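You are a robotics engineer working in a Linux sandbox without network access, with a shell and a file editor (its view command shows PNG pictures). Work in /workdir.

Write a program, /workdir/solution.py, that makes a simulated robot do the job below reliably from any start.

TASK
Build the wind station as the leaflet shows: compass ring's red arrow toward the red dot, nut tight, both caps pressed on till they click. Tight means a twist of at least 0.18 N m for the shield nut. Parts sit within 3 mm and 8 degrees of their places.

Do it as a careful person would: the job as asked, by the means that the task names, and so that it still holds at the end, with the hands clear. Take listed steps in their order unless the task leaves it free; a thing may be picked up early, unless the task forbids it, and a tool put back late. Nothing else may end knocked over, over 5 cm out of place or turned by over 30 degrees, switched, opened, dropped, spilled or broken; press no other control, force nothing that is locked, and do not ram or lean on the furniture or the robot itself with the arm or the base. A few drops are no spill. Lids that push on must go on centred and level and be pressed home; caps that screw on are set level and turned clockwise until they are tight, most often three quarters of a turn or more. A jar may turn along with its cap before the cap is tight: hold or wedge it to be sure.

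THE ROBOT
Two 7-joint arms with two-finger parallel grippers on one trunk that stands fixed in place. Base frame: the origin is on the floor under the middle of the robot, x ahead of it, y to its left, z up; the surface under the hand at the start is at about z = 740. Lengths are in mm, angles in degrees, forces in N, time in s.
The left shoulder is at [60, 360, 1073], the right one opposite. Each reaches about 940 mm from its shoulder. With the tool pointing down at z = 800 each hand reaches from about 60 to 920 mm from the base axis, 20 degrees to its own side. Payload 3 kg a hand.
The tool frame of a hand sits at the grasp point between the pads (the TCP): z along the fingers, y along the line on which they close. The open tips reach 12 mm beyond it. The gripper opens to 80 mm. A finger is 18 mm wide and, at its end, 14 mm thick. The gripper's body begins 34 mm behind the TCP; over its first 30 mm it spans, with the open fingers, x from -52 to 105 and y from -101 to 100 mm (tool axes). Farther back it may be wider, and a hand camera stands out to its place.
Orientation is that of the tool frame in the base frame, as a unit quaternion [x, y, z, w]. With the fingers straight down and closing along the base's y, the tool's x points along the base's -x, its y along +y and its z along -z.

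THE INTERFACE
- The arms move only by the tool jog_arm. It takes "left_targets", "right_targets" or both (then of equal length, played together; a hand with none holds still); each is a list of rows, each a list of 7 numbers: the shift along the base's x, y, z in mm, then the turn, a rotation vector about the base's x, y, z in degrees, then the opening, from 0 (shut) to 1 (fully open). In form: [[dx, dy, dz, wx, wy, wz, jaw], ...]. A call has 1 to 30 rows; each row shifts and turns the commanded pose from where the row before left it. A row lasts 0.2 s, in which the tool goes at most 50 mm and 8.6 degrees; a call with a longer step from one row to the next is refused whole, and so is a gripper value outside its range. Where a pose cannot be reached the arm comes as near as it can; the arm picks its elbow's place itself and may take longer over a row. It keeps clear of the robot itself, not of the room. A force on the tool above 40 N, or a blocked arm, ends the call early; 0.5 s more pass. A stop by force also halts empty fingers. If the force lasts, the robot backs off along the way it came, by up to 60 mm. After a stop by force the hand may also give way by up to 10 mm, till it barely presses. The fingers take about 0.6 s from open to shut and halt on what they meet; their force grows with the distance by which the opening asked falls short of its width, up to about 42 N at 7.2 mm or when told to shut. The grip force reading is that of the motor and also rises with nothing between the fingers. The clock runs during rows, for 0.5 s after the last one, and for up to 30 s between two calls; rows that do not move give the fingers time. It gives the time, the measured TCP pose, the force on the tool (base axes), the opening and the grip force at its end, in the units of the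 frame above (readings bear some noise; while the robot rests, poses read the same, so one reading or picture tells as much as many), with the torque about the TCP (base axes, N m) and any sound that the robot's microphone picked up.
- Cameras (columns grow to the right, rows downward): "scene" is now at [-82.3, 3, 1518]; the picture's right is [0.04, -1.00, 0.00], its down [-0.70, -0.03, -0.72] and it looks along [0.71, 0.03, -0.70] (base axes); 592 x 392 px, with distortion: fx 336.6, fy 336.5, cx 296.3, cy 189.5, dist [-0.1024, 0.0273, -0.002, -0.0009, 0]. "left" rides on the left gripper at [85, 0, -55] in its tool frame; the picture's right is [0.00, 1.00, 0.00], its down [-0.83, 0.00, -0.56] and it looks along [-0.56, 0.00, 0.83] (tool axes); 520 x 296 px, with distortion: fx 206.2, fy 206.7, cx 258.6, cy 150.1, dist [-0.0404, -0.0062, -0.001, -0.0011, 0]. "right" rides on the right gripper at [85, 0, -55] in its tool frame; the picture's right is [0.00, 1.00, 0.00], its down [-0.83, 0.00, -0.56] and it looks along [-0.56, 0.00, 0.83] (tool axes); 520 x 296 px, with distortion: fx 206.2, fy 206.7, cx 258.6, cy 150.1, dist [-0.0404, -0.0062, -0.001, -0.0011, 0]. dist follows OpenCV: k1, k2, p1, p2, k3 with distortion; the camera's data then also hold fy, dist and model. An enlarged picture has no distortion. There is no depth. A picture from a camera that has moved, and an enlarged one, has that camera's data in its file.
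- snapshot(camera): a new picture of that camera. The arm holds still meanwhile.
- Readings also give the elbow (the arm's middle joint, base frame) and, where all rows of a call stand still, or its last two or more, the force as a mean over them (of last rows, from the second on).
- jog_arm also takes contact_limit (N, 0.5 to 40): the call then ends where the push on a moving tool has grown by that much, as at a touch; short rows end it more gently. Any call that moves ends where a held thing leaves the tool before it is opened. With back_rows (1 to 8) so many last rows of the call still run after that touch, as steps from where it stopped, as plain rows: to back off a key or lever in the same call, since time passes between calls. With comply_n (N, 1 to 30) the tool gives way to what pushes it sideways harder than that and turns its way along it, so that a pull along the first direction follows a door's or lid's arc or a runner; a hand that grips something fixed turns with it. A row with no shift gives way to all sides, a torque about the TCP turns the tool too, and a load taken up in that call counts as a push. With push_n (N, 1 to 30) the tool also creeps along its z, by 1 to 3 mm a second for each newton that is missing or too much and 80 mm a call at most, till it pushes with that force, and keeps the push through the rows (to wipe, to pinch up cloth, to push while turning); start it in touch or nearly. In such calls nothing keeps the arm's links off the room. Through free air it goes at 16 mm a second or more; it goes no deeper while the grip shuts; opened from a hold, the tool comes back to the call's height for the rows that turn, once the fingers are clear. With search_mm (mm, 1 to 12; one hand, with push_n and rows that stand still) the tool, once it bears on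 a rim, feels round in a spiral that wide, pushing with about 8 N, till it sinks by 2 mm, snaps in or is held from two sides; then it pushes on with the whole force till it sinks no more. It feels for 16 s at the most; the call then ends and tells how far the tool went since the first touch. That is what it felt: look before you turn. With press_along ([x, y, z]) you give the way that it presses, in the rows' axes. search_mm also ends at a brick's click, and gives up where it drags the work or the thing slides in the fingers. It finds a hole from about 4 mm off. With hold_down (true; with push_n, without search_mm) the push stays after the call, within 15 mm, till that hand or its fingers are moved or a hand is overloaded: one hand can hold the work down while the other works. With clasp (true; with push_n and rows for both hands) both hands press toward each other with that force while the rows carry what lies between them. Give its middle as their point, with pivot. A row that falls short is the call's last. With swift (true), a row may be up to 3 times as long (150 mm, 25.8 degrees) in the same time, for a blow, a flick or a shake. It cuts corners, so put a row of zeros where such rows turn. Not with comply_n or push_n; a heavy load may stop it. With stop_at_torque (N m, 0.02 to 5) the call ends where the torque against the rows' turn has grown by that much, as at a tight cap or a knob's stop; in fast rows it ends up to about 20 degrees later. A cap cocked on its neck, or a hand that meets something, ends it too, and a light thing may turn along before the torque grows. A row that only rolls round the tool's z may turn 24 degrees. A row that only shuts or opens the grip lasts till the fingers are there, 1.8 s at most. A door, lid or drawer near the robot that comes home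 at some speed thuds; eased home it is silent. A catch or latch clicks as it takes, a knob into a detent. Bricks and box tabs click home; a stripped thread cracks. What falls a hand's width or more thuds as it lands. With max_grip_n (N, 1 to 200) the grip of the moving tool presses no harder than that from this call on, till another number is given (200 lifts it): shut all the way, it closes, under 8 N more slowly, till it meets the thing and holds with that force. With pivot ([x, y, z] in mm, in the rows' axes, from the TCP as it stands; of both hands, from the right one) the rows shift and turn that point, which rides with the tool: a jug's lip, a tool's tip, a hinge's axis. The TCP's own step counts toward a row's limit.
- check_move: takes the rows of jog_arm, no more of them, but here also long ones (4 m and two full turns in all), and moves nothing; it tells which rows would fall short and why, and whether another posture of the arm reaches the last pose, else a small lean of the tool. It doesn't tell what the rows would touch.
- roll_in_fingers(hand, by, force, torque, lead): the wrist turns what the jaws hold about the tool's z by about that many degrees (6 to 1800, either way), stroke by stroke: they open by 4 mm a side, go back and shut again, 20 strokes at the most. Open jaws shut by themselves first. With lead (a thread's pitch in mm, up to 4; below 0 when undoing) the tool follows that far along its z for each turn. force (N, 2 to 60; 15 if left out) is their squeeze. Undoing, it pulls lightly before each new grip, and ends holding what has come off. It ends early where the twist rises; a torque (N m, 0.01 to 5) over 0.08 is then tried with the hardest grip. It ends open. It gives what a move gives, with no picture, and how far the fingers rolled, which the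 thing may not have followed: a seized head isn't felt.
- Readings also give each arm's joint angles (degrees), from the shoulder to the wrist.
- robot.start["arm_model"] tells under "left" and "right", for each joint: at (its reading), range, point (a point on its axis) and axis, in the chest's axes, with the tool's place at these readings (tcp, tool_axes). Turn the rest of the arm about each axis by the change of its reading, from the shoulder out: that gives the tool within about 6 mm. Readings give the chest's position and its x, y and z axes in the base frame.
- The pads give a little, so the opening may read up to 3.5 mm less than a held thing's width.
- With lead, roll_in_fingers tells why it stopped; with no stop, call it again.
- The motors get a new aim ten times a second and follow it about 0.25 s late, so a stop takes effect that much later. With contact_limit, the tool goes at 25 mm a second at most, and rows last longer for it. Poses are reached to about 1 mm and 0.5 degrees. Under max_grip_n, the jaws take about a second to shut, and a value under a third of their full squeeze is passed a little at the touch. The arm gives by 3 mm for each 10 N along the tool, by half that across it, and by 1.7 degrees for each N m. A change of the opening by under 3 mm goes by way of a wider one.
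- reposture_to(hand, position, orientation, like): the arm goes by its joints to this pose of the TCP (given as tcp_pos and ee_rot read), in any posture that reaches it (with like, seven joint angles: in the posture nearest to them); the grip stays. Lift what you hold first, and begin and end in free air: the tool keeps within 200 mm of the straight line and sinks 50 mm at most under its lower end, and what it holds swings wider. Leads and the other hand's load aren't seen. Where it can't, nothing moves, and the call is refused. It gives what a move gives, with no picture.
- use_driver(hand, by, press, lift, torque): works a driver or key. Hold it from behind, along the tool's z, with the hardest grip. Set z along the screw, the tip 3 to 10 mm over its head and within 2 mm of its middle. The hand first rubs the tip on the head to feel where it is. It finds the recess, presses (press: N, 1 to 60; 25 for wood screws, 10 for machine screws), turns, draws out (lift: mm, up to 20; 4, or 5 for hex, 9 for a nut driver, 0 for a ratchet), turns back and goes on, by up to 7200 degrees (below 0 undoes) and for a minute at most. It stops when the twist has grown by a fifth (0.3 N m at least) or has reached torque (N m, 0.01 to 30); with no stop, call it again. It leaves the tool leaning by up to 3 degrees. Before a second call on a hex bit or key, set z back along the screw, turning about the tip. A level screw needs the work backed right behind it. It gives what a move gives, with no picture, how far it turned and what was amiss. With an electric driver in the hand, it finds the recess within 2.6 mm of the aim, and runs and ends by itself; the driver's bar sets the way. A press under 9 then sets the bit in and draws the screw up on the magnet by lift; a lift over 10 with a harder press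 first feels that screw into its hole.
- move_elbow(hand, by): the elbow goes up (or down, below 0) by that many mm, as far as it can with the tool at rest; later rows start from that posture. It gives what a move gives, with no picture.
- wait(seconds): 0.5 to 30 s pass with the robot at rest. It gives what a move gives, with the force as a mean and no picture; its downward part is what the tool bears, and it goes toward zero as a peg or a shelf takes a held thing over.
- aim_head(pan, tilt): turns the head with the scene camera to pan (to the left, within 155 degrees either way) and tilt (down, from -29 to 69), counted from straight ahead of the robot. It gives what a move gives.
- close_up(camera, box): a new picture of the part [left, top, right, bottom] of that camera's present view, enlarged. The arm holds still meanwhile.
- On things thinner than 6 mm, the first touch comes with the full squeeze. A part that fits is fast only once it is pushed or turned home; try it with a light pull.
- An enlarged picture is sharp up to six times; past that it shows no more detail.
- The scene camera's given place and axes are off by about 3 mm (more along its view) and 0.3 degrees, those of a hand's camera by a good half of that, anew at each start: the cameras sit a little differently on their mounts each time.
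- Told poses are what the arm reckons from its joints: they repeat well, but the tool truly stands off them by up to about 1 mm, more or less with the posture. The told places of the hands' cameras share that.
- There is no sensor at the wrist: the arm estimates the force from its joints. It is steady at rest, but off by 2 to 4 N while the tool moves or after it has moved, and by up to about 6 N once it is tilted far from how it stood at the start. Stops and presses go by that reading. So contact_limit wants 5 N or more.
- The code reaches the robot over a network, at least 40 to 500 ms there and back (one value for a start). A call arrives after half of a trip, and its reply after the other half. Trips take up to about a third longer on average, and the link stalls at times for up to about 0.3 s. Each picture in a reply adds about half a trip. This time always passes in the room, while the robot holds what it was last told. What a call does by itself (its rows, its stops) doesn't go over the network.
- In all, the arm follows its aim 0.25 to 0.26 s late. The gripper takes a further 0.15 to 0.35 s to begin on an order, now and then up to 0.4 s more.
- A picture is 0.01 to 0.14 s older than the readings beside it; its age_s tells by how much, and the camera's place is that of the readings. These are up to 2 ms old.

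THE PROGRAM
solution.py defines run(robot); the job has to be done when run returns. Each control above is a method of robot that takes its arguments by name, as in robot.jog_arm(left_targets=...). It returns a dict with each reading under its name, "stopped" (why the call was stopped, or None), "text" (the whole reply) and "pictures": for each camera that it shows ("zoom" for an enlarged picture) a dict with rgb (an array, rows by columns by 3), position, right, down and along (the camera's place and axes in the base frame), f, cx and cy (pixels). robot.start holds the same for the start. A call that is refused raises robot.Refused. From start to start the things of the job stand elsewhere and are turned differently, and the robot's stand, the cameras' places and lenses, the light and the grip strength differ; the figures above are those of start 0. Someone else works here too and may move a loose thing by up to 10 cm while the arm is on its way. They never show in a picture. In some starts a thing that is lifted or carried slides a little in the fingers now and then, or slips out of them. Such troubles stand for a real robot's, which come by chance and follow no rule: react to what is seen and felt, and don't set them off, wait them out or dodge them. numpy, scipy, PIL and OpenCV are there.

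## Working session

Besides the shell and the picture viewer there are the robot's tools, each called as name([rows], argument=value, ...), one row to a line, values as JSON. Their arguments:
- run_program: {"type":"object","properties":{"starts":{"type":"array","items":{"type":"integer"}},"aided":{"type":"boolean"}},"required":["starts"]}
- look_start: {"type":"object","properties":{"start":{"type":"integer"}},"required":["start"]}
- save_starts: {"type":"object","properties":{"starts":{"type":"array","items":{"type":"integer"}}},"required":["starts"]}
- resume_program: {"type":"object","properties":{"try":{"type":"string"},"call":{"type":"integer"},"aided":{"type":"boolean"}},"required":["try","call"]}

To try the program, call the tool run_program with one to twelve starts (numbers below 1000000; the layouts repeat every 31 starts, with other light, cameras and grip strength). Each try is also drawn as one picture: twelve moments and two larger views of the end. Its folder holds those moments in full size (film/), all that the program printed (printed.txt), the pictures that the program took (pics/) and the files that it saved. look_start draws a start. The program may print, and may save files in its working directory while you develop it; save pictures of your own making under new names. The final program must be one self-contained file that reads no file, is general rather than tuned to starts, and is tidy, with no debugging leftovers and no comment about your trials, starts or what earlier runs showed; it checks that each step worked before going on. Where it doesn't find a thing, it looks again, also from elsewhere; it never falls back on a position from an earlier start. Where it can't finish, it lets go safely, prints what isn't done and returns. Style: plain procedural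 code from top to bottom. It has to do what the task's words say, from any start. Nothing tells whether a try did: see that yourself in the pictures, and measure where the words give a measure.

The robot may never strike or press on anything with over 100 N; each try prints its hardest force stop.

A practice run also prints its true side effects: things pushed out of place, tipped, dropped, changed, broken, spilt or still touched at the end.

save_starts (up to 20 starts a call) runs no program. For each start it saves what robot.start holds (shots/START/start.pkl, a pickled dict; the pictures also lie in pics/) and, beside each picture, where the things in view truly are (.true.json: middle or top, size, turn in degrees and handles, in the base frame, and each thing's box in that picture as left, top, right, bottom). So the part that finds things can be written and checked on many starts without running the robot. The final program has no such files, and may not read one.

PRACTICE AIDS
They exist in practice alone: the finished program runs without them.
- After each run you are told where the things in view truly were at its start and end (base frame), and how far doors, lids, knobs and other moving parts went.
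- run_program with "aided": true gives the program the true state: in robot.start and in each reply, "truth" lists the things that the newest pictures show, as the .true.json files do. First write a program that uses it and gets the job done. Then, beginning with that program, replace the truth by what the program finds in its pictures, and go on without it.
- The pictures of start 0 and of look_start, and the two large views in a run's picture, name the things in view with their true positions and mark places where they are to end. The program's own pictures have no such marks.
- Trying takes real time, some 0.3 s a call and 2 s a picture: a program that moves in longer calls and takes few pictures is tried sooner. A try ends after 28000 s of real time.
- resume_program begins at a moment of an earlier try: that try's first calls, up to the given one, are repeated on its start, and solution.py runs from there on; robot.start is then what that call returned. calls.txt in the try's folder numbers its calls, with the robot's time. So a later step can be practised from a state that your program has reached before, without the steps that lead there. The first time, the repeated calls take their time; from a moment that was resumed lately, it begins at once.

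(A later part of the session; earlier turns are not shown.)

```bash
cd /workdir && cat src/c_fit.py src/d_robot.py
```

```text
# ---------------------------------------------------------------- fitting models to pictures

def camera_pose(picture):
    pose = np.eye(4)
    axes = np.c_[picture["right"], picture["down"], picture["along"]]
    pose[:3, :3] = Rotation.from_matrix(axes).as_matrix()
    pose[:3, 3] = picture["position"]
    return pose


def as_view(picture, pose, screens=()):
    """A close-up with its camera's pose and the (model, pose) pairs that may stand in front of things."""
    rgb = np.asarray(picture["rgb"], np.float32)
    tone = np.log(cv2.GaussianBlur(rgb, (0, 0), 0.9) + 60) * 100
    grain = np.median(length(tone[2::3, ::3] - tone[:-2:3, ::3])) / 2
    return {"rgb": rgb, "tone": tone, "faint": 0.7 + 1.5 * grain, "pose": pose, "f": picture["f"],
            "centre": np.array([picture["cx"], picture["cy"]]), "screens": list(screens)}


def project(view, points):
    local = carried(inverse(view["pose"]), points)
    return view["centre"] + view["f"] * local[..., :2] / np.maximum(local[..., 2:], 1.0)


def on_level(view, pixel, z):
    ray = view["pose"][:3, :3] @ np.r_[(np.asarray(pixel) - view["centre"]) / view["f"], 1.0]
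    return view["pose"][:3, 3] + ray * (z - view["pose"][2, 3]) / ray[2]


def in_frame(view, pixels, margin=3):
    size = np.array(view["rgb"].shape[1::-1])
    return ((pixels >= margin) & (pixels <= size - 1 - margin)).all(-1)


def hidden(eye, points, bodies):
    """Which points lie behind one of the bodies, seen from the eye."""
    behind = np.zeros(len(points), bool)
    for model, pose in bodies:
        back = inverse(pose)
        start = carried(back, points)
        rays = carried(back, eye) - start
        far = length(rays)
        rays /= far[:, None]
        for planes in model["planes"]:
            height = start @ planes[:, :3].T + planes[:, 3] + 0.04
            rate = rays @ planes[:, :3].T
            cross = -height / np.where(np.abs(rate) < 1e-9, 1e-9, rate)
            enter = np.where(rate <= -1e-9, cross, 0).max(1, initial=0)
            leave = np.where(rate > -1e-9, cross, np.inf).min(1)
            behind |= enter < np.minimum(leave, far)
    return behind


def edge_samples(model, pose, view, spacing=4.0):
    """Evenly spaced places on the edges that the view should show: their corner pairs and fractions."""
    eye = view["pose"][:3, 3]
    corners = carried(pose, model["corners"])
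    toward = carried(inverse(pose), eye) - model["corners"][model["edges"][:, 0]]
    facing = np.einsum("esk,ek->es", model["sides"], toward) >= 0
    edges = model["edges"][np.where(model["sharp"], facing.any(1), facing[:, 0] != facing[:, 1])]
    pixels = project(view, corners)
    spans = np.minimum(length(pixels[edges[:, 1]] - pixels[edges[:, 0]]), 3000)
    ends = np.cumsum(spans)
    along = np.arange(spacing / 2, ends[-1], spacing)
    index = np.searchsorted(ends, along)
    pairs, fraction = edges[index], (1 - (ends[index] - along) / spans[index])[:, None]
    points = corners[pairs[:, 0]] * (1 - fraction) + corners[pairs[:, 1]] * fraction
    keep = np.flatnonzero(in_frame(view, project(view, points)))
    keep = keep[~hidden(eye, points[keep], [(model, pose)] + view["screens"])]
    return pairs[keep], fraction[keep]


def outline(model, pose, view, spacing=4.0):
    """Visible edge points in the base frame, their pixels and the edges' normals in the picture."""
    pairs, fraction = edge_samples(model, pose, view, spacing)
    start, end = carried(pose, model["corners"])[pairs.T]
    points = start * (1 - fraction) + end * fraction
    pixels = project(view, points)
    tangent = project(view, points + 0.001 * (end - start)) - pixels
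    return points, pixels, np.c_[-tangent[:, 1], tangent[:, 0]] / (length(tangent)[:, None] + 1e-12)


def nearest_edges(view, pixels, normals, reach):
    """For each pixel, the way along its normal to the likeliest edge, and how clear that edge is (0 to 1)."""
    steps = np.arange(-np.ceil(reach) - 2, np.ceil(reach) + 3)
    spots = pixels[:, None] + steps[:, None] * normals[:, None]
    tangents = (normals @ [[0, -1], [1, 0]])[:, None]
    profile = np.mean([cv2.remap(view["tone"], (spots + k * tangents).astype(np.float32), None, cv2.INTER_LINEAR,
                                 borderMode=cv2.BORDER_REPLICATE) for k in (-3, -1.5, 0, 1.5, 3)], axis=0)
    slope = length(profile[:, 2:] - profile[:, :-2]) / 2
    before, here, after = slope[:, :-2], slope[:, 1:-1], slope[:, 2:]
    clear = here ** 2 / (here ** 2 + view["faint"] ** 2) * ((here >= before) & (here > after))
    best = (clear * here ** 0.25 * np.exp(-(steps[2:-2] / reach) ** 2)).argmax(1)
    pick = np.arange(len(best)), best
    fine = 0.5 * (after[pick] - before[pick]) / np.maximum(2 * here[pick] - before[pick] - after[pick], 1e-6)
    return steps[2:-2][best] + np.clip(fine, -0.5, 0.5), clear[pick]


def pixels_per_mm(view, point):
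    return view["f"] / carried(inverse(view["pose"]), point)[2]


def refine(model, pose, views, spread, reach=1.5):
    """Draws the model's edges onto those of the views. Gives the pose and the share of edges that were found.

    spread tells how far the pose may be off: three shifts and three turns in base axes, 0 for what is known.
    """
    guess, free = pose, np.flatnonzero(spread)
    prior = 1 / np.asarray(spread, float)[free]
    support = 0.0
    for window in (reach, reach, 0.6 * reach, 0.35 * reach, 0.3, 0.25, 0.25):
        rows, errors, found = [np.diag(prior)], [step_between(pose, guess)[free] * prior], [np.zeros(10)]
        for view in views:
            points, pixels, normals = outline(model, pose, view)
            if len(points) == 0:
                continue
            scale = pixels_per_mm(view, points.mean(0))
            span = max(window * scale, 2.0)
            way, clear = nearest_edges(view, pixels, normals, span)
            slopes = np.stack([((project(view, points + 0.01 * axis) - pixels) * normals).sum(1) / 0.01
                               for axis in np.eye(3)], 1)
            slopes = np.c_[slopes, np.radians(np.cross(points - pose[:3, 3], slopes))]
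            weight = 0.5 * clear / (1 + (2 * way / span) ** 2)
            rows.append(slopes[:, free] * weight[:, None])
            errors.append(way * weight)
            found.append(clear * (np.abs(way) < max(1.0, 0.2 * scale)))
        step = np.zeros(6)
        step[free] = np.linalg.lstsq(np.vstack(rows), np.concatenate(errors), rcond=None)[0]
        pose, support = nudged(pose, step), np.concatenate(found).mean()
    return pose, support


def edge_maps(view, slack):
    """How clear an edge of each of eight directions lies within slack pixels of each pixel."""
    if "edges" not in view:
        tone = cv2.GaussianBlur(view["tone"], (0, 0), 0.8)
        across, down = cv2.Sobel(tone, -1, 1, 0) / 8, cv2.Sobel(tone, -1, 0, 1) / 8
        xx, yy, xy = (across * across).sum(2), (down * down).sum(2), (across * down).sum(2)
        view["edges"] = [np.maximum((xx - yy) * np.cos(double) + 2 * xy * np.sin(double), 0).astype(np.float32)
                         / (xx + yy + 2 * view["faint"] ** 2) for double in np.arange(8) * np.pi / 4]
    size = 2 * int(round(slack)) + 1
    disc = cv2.getStructuringElement(cv2.MORPH_ELLIPSE, (size, size))
    return np.stack([cv2.GaussianBlur(cv2.dilate(layer, disc), (0, 0), max(slack / 2, 0.5))
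                     for layer in view["edges"]])


def search(model, poses, view, span, spread, axes=(0, 1), tries=3):
    """The best fit among the poses, each shifted by up to span along two base axes."""
    scale = pixels_per_mm(view, poses[0][:3, 3])
    pitch = max(span / 12, 1.5 / scale)
    maps = edge_maps(view, 0.5 * pitch * scale)
    ticks = np.arange(-np.ceil(span / pitch), np.ceil(span / pitch) + 1) * pitch
    offsets = np.zeros((len(ticks) ** 2, 3))
    offsets[:, axes] = np.stack(np.meshgrid(ticks, ticks), -1).reshape(-1, 2)
    ranked = []
    for pose in poses:
        points, _, normals = outline(model, pose, view, max(3.0, 1.3 * scale))
        pixels = project(view, points + offsets[:, None])
        inside = in_frame(view, pixels)
        column, row = np.where(inside[..., None], pixels.round(), 0).astype(int).transpose(2, 0, 1)
        direction = np.round(np.arctan2(normals[:, 1], normals[:, 0]) * 8 / np.pi).astype(int) % 8
        scores = (maps[direction, row, column] * inside).sum(1) / (len(points) + 10)
        for _ in range(2):
            best = scores.argmax()
            ranked.append((scores[best], shift(*offsets[best]) @ pose))
            scores[length(offsets - offsets[best]) < 2.5 * pitch] = 0
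    ranked.sort(key=lambda entry: -entry[0])
    return max((refine(model, pose, [view], spread, max(1.2 * pitch, 1.0)) for _, pose in ranked[:tries]),
               key=lambda fit: fit[1])

# ---------------------------------------------------------------- moving

SIDE = {"left": 1, "right": -1}
OTHER = {"left": "right", "right": "left"}
FULL_GAP = 80.0
CAMERA_AT = (85.0, 0.0, -55.0)
HIGH = TABLE + 190


def connect(robot):
    """The record that all steps share: readings, commanded poses, camera data and the known things."""
    job = {"robot": robot, "now": dict(robot.start), "beam": None, "mounted": [], "things": [], "load": None,
           "heard": [], "homes": {}, "aim": {}, "gap": {}, "shoulder": {}, "stretch": {}, "lens": {}, "mount": {},
           "bias": {}, "fix": {}}
    for camera, picture in robot.start["pictures"].items():
        job["lens"][camera] = {"f": picture["f"], "centre": np.array([picture["cx"], picture["cy"]]),
                               "size": np.array(picture["rgb"].shape[1::-1]), "k": picture.get("dist", (0, 0))[:2]}
        job["fix"][camera] = np.eye(4)
        job["mount"][camera] = camera_pose(picture)
    for hand in SIDE:
        joints = np.array(robot.start["arm_model"][hand]["point"]) + robot.start["chest position"]
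        job["shoulder"][hand] = joints[0]
        job["stretch"][hand] = length(joints[3] - joints[0]) + length(joints[4] - joints[3])
        job["aim"][hand] = tool_pose(job, hand)
        job["gap"][hand] = FULL_GAP
        job["bias"][hand] = shift(*carried(tool_pose(job, hand), CAMERA_AT) - job["mount"][hand][:3, 3])
        job["mount"][hand] = inverse(tool_pose(job, hand)) @ job["bias"][hand] @ job["mount"][hand]
    return job


def call(job, control, **arguments):
    reply = getattr(job["robot"], control)(**arguments)
    job["now"].update(reply)
    job["heard"] += [reply["heard"]] if reply.get("heard") else []
    return reply


def tool_pose(job, hand):
    pose = shift(*job["now"][hand + "_tcp_pos"])
    pose[:3, :3] = Rotation.from_quat(job["now"][hand + "_ee_rot"]).as_matrix()
    return pose


def leaning(point, azimuth, lean):
    """The tool at the point, its fingers tipped from straight down toward the azimuth, its camera on top."""
    return shift(*point) @ turn(z=azimuth) @ turn(y=-lean) @ turn(x=180)


def outward(job, hand, point):
    return bearing_of(point - job["shoulder"][hand])


def spare_reach(job, hand, pose):
    """By how much the arm could stretch farther than the tool pose needs."""
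    shoulder = carried(inverse(pose), job["shoulder"][hand])
    return job["stretch"][hand] - np.hypot(length(shoulder[:2]) - 88, shoulder[2] + 207)


def attitude(job, hand, pose):
    """How the tool is tipped from straight down (about x and y) and how far the wrist is swung from outward."""
    axis = np.array([pose[1, 2], -pose[0, 2]])
    tip = axis * (180 - tilt_of(pose)) / max(length(axis), 1e-9)
    swing = (yaw_of(turn(*-tip) @ pose) - outward(job, hand, pose[:3, 3])) * SIDE[hand]
    return np.r_[tip, 135 + wrapped(swing - 135)]


def ease(job, hand, pose):
    """The smaller of the arm's spare reach and the wrist's spare swing at the tool pose."""
    swing = attitude(job, hand, pose)[2]
    return min(spare_reach(job, hand, pose) - 5, swing + 20, 290 - swing)


def way_to(job, hand, start, goal, stride):
    """The poses, one for each row, on the straight way from start to goal."""
    first, last = attitude(job, hand, start), attitude(job, hand, goal)
    line = goal[:3, 3] - start[:3, 3]
    count = int(length(line) / stride) + 1
    while True:
        poses = [start]
        for share in np.arange(1, count + 1) / count:
            point, (tip_x, tip_y, swing) = start[:3, 3] + share * line, first + share * (last - first)
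            azimuth = outward(job, hand, point) + swing * SIDE[hand]
            poses.append(shift(*point) @ turn(tip_x, tip_y) @ turn(z=azimuth) @ turn(x=180))
        sharpest = max(length(step_between(before, after)[3:]) for before, after in zip(poses, poses[1:]))
        if sharpest < 8.3:
            return poses[1:]
        count = int(count * sharpest / 8.3) + 1


def play(job, hand, poses, gaps=None, **options):
    """Runs through the poses, one a row. Gives the last reply; where the tool ends elsewhere, that is the new aim."""
    rows = []
    for pose, gap in zip(poses, gaps or [job["gap"][hand]] * len(poses)):
        step = step_between(job["aim"][hand], pose)
        count = int(max(length(step[:3]) / 49, length(step[3:]) / 8.5)) + 1
        step = (step / count).round(1)
        job["aim"][hand], job["gap"][hand] = nudged(job["aim"][hand], count * step), gap
        rows += [step.tolist() + [float(np.clip(gap / FULL_GAP, 0, 1))]] * count
    for begin in range(0, len(rows), 30):
        reply = call(job, "jog_arm", **{hand + "_targets": rows[begin:begin + 30]}, **options)
        if reply["stopped"]:
            break
    error = step_between(job["aim"][hand], tool_pose(job, hand))
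    if reply["stopped"] or length(error[:3]) > 2 or length(error[3:]) > 1:
        job["aim"][hand] = tool_pose(job, hand)
    return reply


def way_through(job, hand, goals, stride):
    """The poses from the present aim through the goals, with a rest at each corner."""
    poses = [job["aim"][hand]]
    for goal in goals:
        if length(step_between(poses[-1], goal)) > 0.15:
            poses += way_to(job, hand, poses[-1], goal, stride) + [goal]
    return poses


def feel(job, hand, *goals, stride=40.0, gap=None, **options):
    """Sets the fingers' gap, then moves through the goals. Gives the reason if it was stopped on the way."""
    poses = way_through(job, hand, goals, stride)
    if gap in (None, job["gap"][hand]):
        poses, gap = poses[1:], job["gap"][hand]
    return play(job, hand, poses, [gap] * len(poses), **options)["stopped"] if poses else None


def move(job, hand, *goals, **options):
    stopped = feel(job, hand, *goals, **options)
    if stopped:
        raise Mishap(f"a move of the {hand} hand was {stopped}")


def set_gap(job, hand, gap, **options):
    play(job, hand, [job["aim"][hand]], [gap], **options)


def press(job, hand, force, **options):
    play(job, hand, [job["aim"][hand]] * 5, push_n=force, press_along=[0, 0, -1], **options)
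    job["aim"][hand] = tool_pose(job, hand)


def settle(job, hand, goal, within):
    """Makes up for what the joints' friction keeps the tool from the goal."""
    for _ in range(3):
        error = step_between(tool_pose(job, hand), goal)
        if length(error[:2]) < within and abs(error[2]) < 0.9:
            break
        move(job, hand, nudged(job["aim"][hand], error * [0.8, 0.8, 0.8, 0.5, 0.5, 0.5]))


def park(job, hand):
    rest = leaning([480, 500 * SIDE[hand], HIGH + 50], 70 * SIDE[hand], 0)
    if length(step_between(job["aim"][hand], rest)) > 5:
        move(job, hand, at_level(job["aim"][hand], HIGH), rest, stride=48)


# ---------------------------------------------------------------- looking

def close_up(job, camera, points, margin):
    """A close-up that shows the points with a margin round them."""
    lens = job["lens"][camera]
    pose = job["mount"][camera] if camera == "scene" else tool_pose(job, camera) @ job["mount"][camera]
    local = carried(inverse(pose @ job["fix"][camera]), points)
    depth = np.maximum(local[:, 2:], 30)
    flat = np.vstack([local[:, :2] - margin, local[:, :2] + margin]) / np.vstack([depth, depth])
    bend = np.minimum((flat ** 2).sum(1, keepdims=True), 2)
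    pixels = lens["centre"] + lens["f"] * flat * (1 + lens["k"][0] * bend + lens["k"][1] * bend ** 2)
    low, high = np.clip(pixels.min(0), 0, lens["size"]), np.clip(pixels.max(0), 0, lens["size"])
    half = lens["size"] / 2 * np.clip(((high - low) / lens["size"]).max(), 1 / 6, 0.9)
    middle = np.clip((low + high) / 2, half, lens["size"] - half)
    box = np.r_[middle - half, middle + half].round(1).clip(0, np.tile(lens["size"], 2))
    picture = call(job, "close_up", camera=camera, box=box.tolist())["pictures"]["zoom"]
    if camera == "scene":
        return as_view(picture, camera_pose(picture) @ job["fix"][camera])
    tool = job["bias"][camera] @ camera_pose(picture) @ inverse(job["mount"][camera])
    fingers = finger_shape(job["now"][camera + "_width"]), tool
    return dict(as_view(picture, tool @ job["mount"][camera] @ job["fix"][camera], [fingers]), tool=tool)


def in_tool_frame(view):
    back = inverse(view["tool"])
    return dict(view, pose=back @ view["pose"], screens=[(model, back @ pose) for model, pose in view["screens"]])


def calibrate(job, hand):
    """Finds how the hand's camera sits on its mount from its picture of the open fingers."""
    for x, y in ((640, 480), (720, 520), (700, 420)):
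        move(job, hand, leaning([x, y * SIDE[hand], HIGH], 10 * SIDE[hand], 40), gap=FULL_GAP, stride=48)
        fingers = finger_shape(job["now"][hand + "_width"])
        view = in_tool_frame(close_up(job, hand, carried(tool_pose(job, hand), [[0, -55, 3], [0, 55, 3]]), 6))
        pose, support = search(fingers, [shift(x) for x in np.arange(-7.5, 8, 1.5)], dict(view, screens=[]), 7,
                               (4, 4, 4, 0.1, 0.02, 0.1), (1, 2), 6)
        if support > 0.5:
            job["fix"][hand] = inverse(job["mount"][hand]) @ inverse(pose) @ view["pose"]
            return
    raise Mishap(f"the {hand} camera does not show the fingers clearly")
```

```bash
cd /workdir && cat src/e_survey.py src/f_handle.py
```

```text
# ---------------------------------------------------------------- finding things with the head camera

# Ranges of log(red / green), log(blue / green) and log(brightness), each relative to the table top.
COLOURS = {
    "white": ((0.04, 0.36), (0.0, 0.3), (0.3, 9)),
    "black": ((-0.04, 0.36), (-0.04, 0.32), (-9, -0.65)),
    "blue": ((-9, -0.14), (0.38, 9), (-9, 9)),
    "navy": ((-0.2, 0.3), (0.33, 9), (-0.9, 0.2)),
    "green": ((-9, -0.2), (-9, -0.05), (-0.9, 9)),
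    "orange": ((0.66, 9), (-9, -0.12), (-9, 9)),
    "red": ((0.75, 9), (-0.25, 9), (-9, 9)),
    "wood": ((0.31, 0.64), (-0.44, -0.07), (-0.9, 9)),
    "gold": ((0.2, 0.68), (-9, -0.45), (-9, 9)),
}
# For each kind: its colours and the turn after which it looks the same again (0 for a round thing).
LOOKS = {
    "shield plate": (("white",), 0), "shield roof": (("green",), 0), "shield nut": (("black",), 0),
    "compass ring": (("white",), 360), "bearing": (("navy",), 0), "cap": (("red",), 0),
    "rotor hub": (("black",), 120), "vane hub": (("blue",), 180), "scoop": (("orange",), 360),
    "pointer": (("blue", "gold"), 360), "tail": (("blue",), 360),
    "scoop rack": (("wood",), 180), "vane rack": (("wood",), 180), "tray": (("wood",), 180),
}
KIT = {"shield plate": 3, "shield roof": 1, "shield nut": 1, "compass ring": 1, "bearing": 2, "cap": 2,
       "rotor hub": 1, "vane hub": 1, "scoop": 3, "pointer": 1, "tail": 1}
HOLDER = {"bearing": "tray", "cap": "tray", "scoop": "scoop rack", "pointer": "vane rack", "tail": "vane rack"}


def joined(tiles, f=1400.0):
    spans = [(np.array([[0, 0], tile["rgb"].shape[1::-1]]) - tile["centre"]) * f / tile["f"] for tile in tiles]
    low, high = np.min(spans, axis=(0, 1)), np.max(spans, axis=(0, 1))
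    size = tuple(int(extent) for extent in high - low)
    total, weights = np.zeros(size[::-1] + (3,), np.float32), np.full(size[::-1] + (1,), 1e-6, np.float32)
    for tile in tiles:
        rgb, zoom = tile["rgb"] + 8, f / tile["f"]
        cloth = rgb[rgb[..., 1] > 1.04 * rgb[..., [0, 2]].max(2)]
        rgb = rgb / np.median(cloth if len(cloth) > 5000 else rgb.reshape(-1, 3), axis=0)
        warp = np.c_[np.eye(2) * zoom, -tile["centre"] * zoom - low]
        weight = np.outer(np.hanning(rgb.shape[0]), np.hanning(rgb.shape[1])).astype(np.float32)
        weight = cv2.warpAffine(weight, warp, size)[..., None]
        total += weight * cv2.warpAffine(rgb, warp, size, flags=cv2.INTER_CUBIC, borderMode=cv2.BORDER_REPLICATE)
        weights += weight
    relative = np.maximum((total + 1e-6) / weights, 0.02)
    view = as_view({"rgb": 90 * relative, "f": f, "cx": -low[0], "cy": -low[1]}, tiles[0]["pose"])
    red, green, blue = np.log(cv2.GaussianBlur(relative, (0, 0), 1)).transpose(2, 0, 1)
    view["tint"] = np.dstack([red - green, blue - green, (red + green + blue) / 3])
    return view


def colour_mask(view, colours):
    masks = [((view["tint"] > low) & (view["tint"] < high)).all(2)
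             for low, high in (np.transpose(COLOURS[colour]) for colour in colours)]
    return cv2.morphologyEx(np.any(masks, axis=0).astype(np.uint8), cv2.MORPH_CLOSE, np.ones((5, 5), np.uint8))


def silhouette(view, solids, pose):
    """The area that the solids cover in the view, cut to its box, and that box's upper left corner."""
    shapes = [project(view, carried(pose, solid)) for solid in solids]
    corner = np.floor(np.vstack(shapes).min(0)).astype(int)
    area = np.zeros(np.ceil(np.vstack(shapes).max(0) - corner + 1).astype(int)[::-1], np.uint8)
    for pixels in shapes:
        cv2.fillConvexPoly(area, cv2.convexHull((pixels - corner).round().astype(np.int32)), 1)
    return area, corner


def coverage(view, mask, solids, pose):
    """The share of the solids' picture that the mask covers."""
    area, corner = silhouette(view, solids, pose)
    pixels = np.argwhere(area)[:, ::-1] + corner
    column, row = pixels[in_frame(view, pixels, 0)].T
    return mask[row, column].sum() / len(pixels)


def lay_over(view, blob, corner, model, pose):
    """Slides the model over the table till it covers the most of the blob. Gives how alike they are, and the pose."""
    area, origin = silhouette(view, model["solids"], pose)
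    padded = np.pad(blob, [(extent, extent) for extent in area.shape])
    overlaps = cv2.matchTemplate(padded, area, cv2.TM_CCORR)
    shared = overlaps.max()
    way = np.argwhere(overlaps > 0.98 * shared).mean(0)[::-1] + corner - area.shape[::-1] - origin
    middle = carried(pose, model["middle"])
    moved = shift(*on_level(view, project(view, middle) + way, middle[2]) - middle) @ pose
    return shared / (area.sum() + blob.sum() - shared), moved


def sightings(view, kind, rests, taken):
    """The fits of a kind to the free blobs of its colour as (score, pose). rests: the ways that it may lie."""
    model, (colours, period) = MODELS[kind], LOOKS[kind]
    mask = colour_mask(view, colours) & (1 - taken)
    count, labels, boxes, middles = cv2.connectedComponentsWithStats(cv2.dilate(mask, np.ones((11, 11), np.uint8)))
    found = []
    for label in range(1, count):
        left, top, wide, high, _ = boxes[label]
        box = np.s_[top:top + high, left:left + wide]
        blob = mask[box] * (labels[box] == label)
        if blob.sum() < 60 or max(wide, high) > 12 * model["radius"]:
            continue
        for rest in rests:
            middle = carried(rest, model["middle"])
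            place = shift(*on_level(view, middles[label], middle[2])[:2])
            yaws = np.arange(0, max(period if tilt_of(rest) % 180 < 1 else 360, 1), min(350 // model["radius"], 10))
            laid = [lay_over(view, blob, (left, top), model, place @ turn(z=yaw) @ shift(*-middle[:2]) @ rest)
                    for yaw in yaws]
            best = max(alike for alike, _ in laid)
            if best > 0.15:
                poses = [pose for alike, pose in laid if alike > 0.8 * best]
                pose, support = search(model, poses, view, 7, (9, 9, 0, 0, 0, 9 * (len(yaws) > 1)))
                found.append((support * np.sqrt(coverage(view, mask, model["solids"], pose)), pose))
    return found


def find_beam(view):
    """The beam's pose, from its orange post at one end and its red dot at the other."""
    spots = []
    for colour, height, least in (("orange", 42, 500), ("red", 24, 20)):
        _, _, boxes, middles = cv2.connectedComponentsWithStats(colour_mask(view, [colour]))
        spots.append([on_level(view, middle, TABLE + height)[:2]
                      for box, middle in zip(boxes[1:], middles[1:]) if box[4] > least])
    fits = [(None, 0.0)]
    for post in spots[0]:
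        for dot in spots[1]:
            if abs(length(dot - post) - np.hypot(2 * POST_X, 37)) < 10:
                pose = shift(*post, TABLE) @ turn(z=bearing_of(dot - post) + bearing_of([2 * POST_X, 37]))
                fits.append(search(MODELS["beam"], [pose @ shift(POST_X)], view, 8, (9, 9, 0, 0, 0, 3)))
    return max(fits, key=lambda fit: fit[1])


def stored_rest(kind):
    """How a kind lies when it has not been touched."""
    if kind not in HOLDER:
        return shift(z=TABLE)
    return shift(z=TABLE + 10) if HOLDER[kind] == "tray" else shift(z=TABLE + 30.3) @ turn(y=2.7)


def paint(view, mask, model, pose):
    for solid in model["solids"]:
        cv2.fillConvexPoly(mask, cv2.convexHull(project(view, carried(pose, solid)).round().astype(np.int32)), 1)


def take_stock(view, wanted, known):
    """The best sightings of the wanted kinds (a list with repeats) that hide neither each other nor known bodies."""
    taken = np.zeros(view["rgb"].shape[:2], np.uint8)
    for model, pose in known:
        paint(view, taken, model, pose)
    things, wanted, before = [], list(wanted), -1
    while len(things) > before:
        before = len(things)
        seen = [(score, kind, pose) for kind in sorted(set(wanted))
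                for score, pose in sightings(view, kind, [stored_rest(kind)], taken)]
        for score, kind, pose in sorted(seen, key=lambda entry: -entry[0]):
            if score > 0.2 and kind in wanted and coverage(view, taken, MODELS[kind]["solids"], pose) < 0.5:
                things.append({"kind": kind, "pose": pose, "score": score})
                wanted.remove(kind)
                paint(view, taken, MODELS[kind], pose)
    return things


# ---------------------------------------------------------------- what is where

def without(things, *but):
    return [thing for thing in things if not any(thing is other for other in but)]


def of_kind(things, *kinds):
    return [thing for thing in things if thing["kind"] in kinds]


def station(job):
    return [job["beam"]] + job["mounted"]


def as_bodies(things, change=np.eye(4)):
    return [(MODELS[thing["kind"]], change @ thing["pose"]) for thing in things]


def obstacles(job, *but):
    return as_bodies(without(station(job) + job["things"], *but))


def hand_bodies(pose, gap):
    return [(HAND, pose), (finger_shape(round(gap)), pose)]


def load_bodies(job, pose):
    return [(MODELS[job["load"]["kind"]], pose @ job["load"]["held"])] if job["load"] else []


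def displace(things, change):
    for thing in things:
        thing["pose"] = change @ thing["pose"]


def travel(job, hand, goal, gap=None):
    """Takes the hand to the goal on the lowest way that keeps it and its load clear of all known things."""
    park(job, OTHER[hand])
    start, bodies, opening = job["aim"][hand], obstacles(job), gap or job["now"][hand + "_width"]
    for level in range(55 if job["load"] else 95, 216, 20):
        first, last = at_level(start, TABLE + level), at_level(goal, TABLE + level)
        if all(clearance(hand_bodies(pose, opening) + load_bodies(job, pose), bodies) > 8
               for pose in way_to(job, hand, first, last, 15)):
            break
    move(job, hand, first, last, goal, gap=gap)


def look_at(job, hand, thing, span, spread, turns=(0,), heights=(0,), points=None):
    """Fits a thing anew to a close-up from the hand. Gives its pose and the share of its edges that were found."""
    model = MODELS[thing["kind"]]
    points = carried(thing["pose"], model["corners"] if points is None else points)
    view = close_up(job, hand, points, span + 2)
    view["screens"] += load_bodies(job, view["tool"]) + [
        (other, raised(pose, -1.2)) for other, pose in obstacles(job, thing)
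        if length(pose[:3, 3] - points.mean(0)) < other["radius"] + 110]
    poses = [nudged(thing["pose"], [0, 0, height, 0, 0, angle]) for angle in turns for height in heights]
    return search(model, poses, view, span, spread)


def follow(job, hand, things, *arguments, **options):
    """Looks at the first of the things, and moves all of them as it has moved. Gives that change."""
    pose, support = look_at(job, hand, things[0], *arguments, **options)
    if support < 0.33:
        raise Mishap(f"the {things[0]['kind']} is not where it was")
    change = pose @ inverse(things[0]["pose"])
    displace(things, change)
    return change


def measure_beam(job):
    """Fits the beam to two views of the right hand's camera. Gives the shift that this made."""
    beam, views = job["beam"]["pose"], []
    for post in (POST_X, 0):
        spot = carried(beam, [post, -75, 165])
        travel(job, "right", leaning(spot, outward(job, "right", spot), 35), FULL_GAP)
        views.append(close_up(job, "right", carried(beam, block(post - 40, post + 40, 45, 24, 70)), 12))
        views[-1]["screens"] += as_bodies(job["mounted"])
    pose, _ = search(MODELS["beam"], [beam], views[0], 18, (9, 9, 0, 0, 0, 1))
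    pose, support = refine(MODELS["beam"], pose, views, (3, 3, 1, 0, 0, 1), 2.0)
    if support < 0.33:
        raise Mishap("the hand's camera does not find the base")
    displace(station(job), pose @ inverse(beam))
    return shift(*(pose - beam)[:2, 3])


def survey(job):
    """Parks the arms, and finds the beam and all that is not mounted yet with the head camera."""
    for hand in SIDE:
        park(job, hand)
    view = joined([close_up(job, "scene", [[x, y, TABLE]], 140) for x in (670, 920) for y in (350, -30, -410)])
    pose, support = None, 0
    if job["beam"]:
        pose, support = search(MODELS["beam"], [job["beam"]["pose"]], dict(view, screens=as_bodies(job["mounted"])),
                               4, (4, 4, 0, 0, 0, 0))
    if support < 0.35:
        pose, support = find_beam(view)
        if support < 0.25:
            raise Mishap("the base is not in sight")
        if job["beam"]:
            displace(job["mounted"], pose @ inverse(job["beam"]["pose"]))
        job["beam"] = {"kind": "beam", "pose": pose, "measured": False}
    known = as_bodies(station(job))
    wanted = [kind for kind in KIT for _ in range(KIT[kind] - len(of_kind(job["mounted"], kind)))]
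    holders = take_stock(view, ["scoop rack", "tray"], known)
    holders += take_stock(view, ["vane rack"], known + as_bodies(holders))
    for holder in holders:
        holder["pose"] = holder["pose"] @ turn(z=180 * (abs(yaw_of(holder["pose"])) > 90))
    job["things"] = take_stock(view, wanted, known) + holders
    if not job["beam"]["measured"]:
        error = measure_beam(job)
        displace(job["things"], error)
        job["fix"]["scene"] = inverse(job["mount"]["scene"]) @ error @ job["mount"]["scene"] @ job["fix"]["scene"]
        job["beam"]["measured"] = True


# ---------------------------------------------------------------- picking and placing

PINCH = np.array([-5.5, 0.0, 8.8])
ANY = range(0, 360, 15)
# The grips of each kind in order of choice: the point of it (x, z) that the fingertips pinch, its width there,
# the hand's leans in order of choice, and the turns about its axis at which it can be gripped.
BY_HEAD = [((-3, 5.8), 12.8, (21, 15, 27, 10, 32), [0])]
GRIPS = {
    "shield plate": [((0, 15.5), 19, (34, 40), ANY)], "shield roof": [((0, 15.5), 19, (28, 22, 36), ANY)],
    "shield nut": [((0, 9.5), 29.5, (30, 22, 38), ANY)],
    "compass ring": [((0, 5.8), 58, (35, 31), range(150, 226, 15)), ((0, 5.8), 58, (35, 31), ANY)],
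    "bearing": [((0, 4.8), 22, (22, 14, 28), ANY)], "cap": [((0, 6.5), 21, (18, 24, 12), ANY)],
    "rotor hub": [((-SOCKET_X - 3.5, 6.5), 16.7, (15, 8, 22), [60, 180, 300]),
                  ((-SOCKET_X - 3.5, 11), 16.7, (15, 8, 2, 22, 30), [60, 180, 300]), ((0, 21.6), 18.7, (20, 14), ANY)],
    "vane hub": [((0, 15), 18.7, (20, 14, 28), [0, 180]), ((0, 21.6), 18.7, (20, 14), ANY)],
    "scoop": BY_HEAD, "pointer": BY_HEAD, "tail": BY_HEAD,
}


def grip_pose(point, angle, lean):
    """The tool in the frame of a part that it holds."""
    return turn(z=angle) @ leaning([point[0], 0, point[1]], 0, lean) @ shift(*-PINCH)


def seat_turns(kind):
    """The turns about its axis at which a kind may sit in its place."""
    return [0] if LOOKS[kind][1] == 360 else ANY


def around(job, part):
    """What is in the way of a hand at the part. Its own holder counts as lower: the fingers are meant to come near."""
    return [(model, raised(pose, -7 * (model is MODELS.get(HOLDER.get(part["kind"])))))
            for model, pose in obstacles(job, part)]


def merit(job, hand, pose, gap, bodies):
    """How good a tool pose is to come down on, up to 8; below zero where it is out of reach or touches something."""
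    margin = min(ease(job, hand, pose), ease(job, hand, raised(pose, 60)), 8)
    for height in (0, 15, 30):
        if margin > 0:
            margin = clearance(hand_bodies(raised(pose, height), gap), bodies, margin)
    return margin * (1 - abs(attitude(job, hand, pose)[2] - 5) / 1000)


def grip_plans(job, hand, part, seat):
    """For each grip and lean, the best turns at which to take the part and to put it on its seat."""
    bodies = around(job, part)
    for point, width, leans, turns in GRIPS[part["kind"]]:
        pairs = [(angle, (angle + step) % 360) for angle in turns for step in seat_turns(part["kind"])]
        for lean in leans:
            picks = {angle: merit(job, hand, upright(part["pose"]) @ grip_pose(point, angle, lean), width + 14, bodies)
                     for angle in turns}
            places = {end: 3 * merit(job, hand, raised(seat, 4) @ grip_pose(point, end, lean), width + 8, bodies)
                      for end in {end for _, end in pairs}}
            angle, end = max(pairs, key=lambda pair: sorted([picks[pair[0]], places[pair[1]]]))
            yield {"merit": min(picks[angle], places[end]), "hand": hand, "part": part, "width": width,
                   "grip": grip_pose(point, angle, lean), "seat": seat @ turn(z=end - angle), "at seat": places[end]}


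def choose_grip(job, hands, parts, seat):
    """The first plan that leaves ample room, or else the best one."""
    best = {"merit": -np.inf}
    for plan in (plan for hand in hands for part in parts for plan in grip_plans(job, hand, part, seat)):
        best = max(best, plan, key=lambda entry: entry["merit"])
        if best["merit"] > 5:
            break
    return best


def holds(job):
    load = job["load"]
    return 0.93 * load["width"] - 3.5 < job["now"][load["hand"] + "_width"] < load["width"] + 2


def pick(job, plan):
    hand, part, grip = plan["hand"], plan["part"], plan["grip"]
    opening, period = plan["width"] + 14, LOOKS[part["kind"]][1]
    travel(job, hand, raised(upright(part["pose"]) @ grip, 50), FULL_GAP)
    follow(job, hand, [part], 10, (5, 5, 0.3, 0, 0, 5 * (period > 0)), range(-8, 9, 4) if period else (0,))
    goal = upright(part["pose"]) @ grip
    move(job, hand, goal, gap=opening, stride=5, contact_limit=9)
    settle(job, hand, goal, 0.9)
    set_gap(job, hand, 0)
    job["load"] = dict(part, hand=hand, width=plan["width"], held=inverse(tool_pose(job, hand)) @ part["pose"])
    if not holds(job):
        job["load"] = None
        raise Mishap(f"the fingers missed the {part['kind']}")
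    job["things"] = without(job["things"], part)
    move(job, hand, raised(job["aim"][hand], 26), stride=7)


def check_load(job):
    """Finds from a close-up how the part sits between the fingers. Tells whether it has slid."""
    load = job["load"]
    model, hand, held = MODELS[load["kind"]], load["hand"], load["held"]
    view = in_tool_frame(close_up(job, hand, carried(tool_pose(job, hand) @ held, model["corners"]), 7))
    still, support = search(model, [held], view, 0.8, (0.6, 0.6, 0.4, 0.2, 0.7, 0.5))
    tipped = [nudged(held, [0, 0, 0, 0, angle, 0]) for angle in range(-36, 37, 6)]
    slid, better = search(model, tipped, view, 10, (3, 0.6, 3, 0.3, 6, 0.5), (0, 2), 8)
    if not holds(job) or max(support, better) < 0.4:
        raise Mishap(f"the {load['kind']} does not sit in the fingers as it should")
    load["held"] = slid if better > support + 0.1 else still
    return better > support + 0.1


def best_seat(job, seat):
    """The seat turned to suit the way the load is held."""
    load, bodies = job["load"], obstacles(job)
    seats = [seat @ turn(z=angle) for angle in seat_turns(load["kind"])]
    merits = [merit(job, load["hand"], raised(option, 4) @ inverse(load["held"]), load["width"] + 8, bodies)
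              for option in seats]
    if max(merits) < 0:
        raise Mishap(f"the {load['kind']} has slid too far in the fingers")
    return seats[np.argmax(merits)]


def find_pin(job, hand, seat):
    """Moves the station to where a close-up shows the pin of the seat. Gives that change."""
    beam = job["beam"]["pose"]
    post = carried(inverse(beam), seat[:3, 3])[0]
    view = close_up(job, hand, carried(beam, block(post - 12, post + 12, 12, 70, 108)), 10)
    view["screens"] += load_bodies(job, view["tool"])
    pose, support = search(assembly(as_bodies(station(job))), [beam], view, 8, (5, 5, 0, 0, 0, 0))
    if support < 0.33:
        raise Mishap("the base is not where it was")
    view["screens"] += as_bodies(job["mounted"], shift(z=-1.2))
    change = refine(MODELS["beam"], pose, [view], (1, 1, 0, 0, 0, 0.3), 0.8)[0] @ inverse(beam)
    displace(station(job), change)
    return change


def line_up(job, seat, top, hub):
    """Carries the load to just over the top of its pin or socket. Gives the seat as the camera sees it."""
    hand = job["load"]["hand"]
    over = raised(seat @ inverse(job["load"]["held"]), top + 16)
    travel(job, hand, shift(*carried(turn(z=yaw_of(over)), [-20, -32, 12] if hub else [-48, 0, 0])) @ over)
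    if hub:
        seat = follow(job, hand, on_hub(job, hub), 3, (1, 1, 0, 0, 0, 5), range(-15, 16, 3)) @ seat
    else:
        seat = find_pin(job, hand, seat) @ seat
    for _ in range(3):
        move(job, hand, raised(seat @ inverse(job["load"]["held"]), top + 13), stride=20)
        if not check_load(job):
            break
        seat = best_seat(job, seat)
    return seat


def lower(job, seat, entry):
    """Lets the load down onto its pin or into its socket, which it meets entry over the seat. Tells if it got there."""
    hand, goal = job["load"]["hand"], seat @ inverse(job["load"]["held"])
    if feel(job, hand, raised(goal, entry + 2.5), stride=5, contact_limit=9):
        return False
    settle(job, hand, raised(goal, entry + 2.5), 0.45)
    for _ in range(4):
        aim, height = job["aim"][hand], tool_pose(job, hand)[2, 3] - goal[2, 3]
        if height < 1.5:
            return True
        slow = np.clip(height - entry + 4, 0, height)
        depths = np.r_[np.arange(1.5, slow, 1.5), np.linspace(slow, height, int((height - slow) / 4) + 2), height]
        stopped = play(job, hand, [raised(aim, -depth) for depth in depths], contact_limit=8)["stopped"]
        if stopped and tool_pose(job, hand)[2, 3] > goal[2, 3] + 3:
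            press(job, hand, 6, search_mm=3.5)
    return tool_pose(job, hand)[2, 3] < goal[2, 3] + 3


def release(job):
    hand, width = job["load"]["hand"], job["load"]["width"]
    job["load"] = None
    move(job, hand, raised(job["aim"][hand], 22), gap=width + 9, stride=8)
    move(job, hand, raised(job["aim"][hand], 25), gap=FULL_GAP)


def is_seated(job, hand, part):
    """Checks by a close-up, and by another from farther back if need be, that a part sits where it should."""
    period = LOOKS[part["kind"]][1]
    for back in (0, 30):
        move(job, hand, job["aim"][hand] @ shift(-back, 0, -back))
        pose, support = look_at(job, hand, part, 3, (1, 1, 3, 1, 1, 5 * (period > 0)),
                                range(-12, 13, 4) if period else (0,), (-2, 0, 2, 5, 9))
        error = step_between(part["pose"], pose)
        if support > 0.4 and abs(error[2]) < 2.5 and length(error[3:5]) < 6:
            return True
    return False
```

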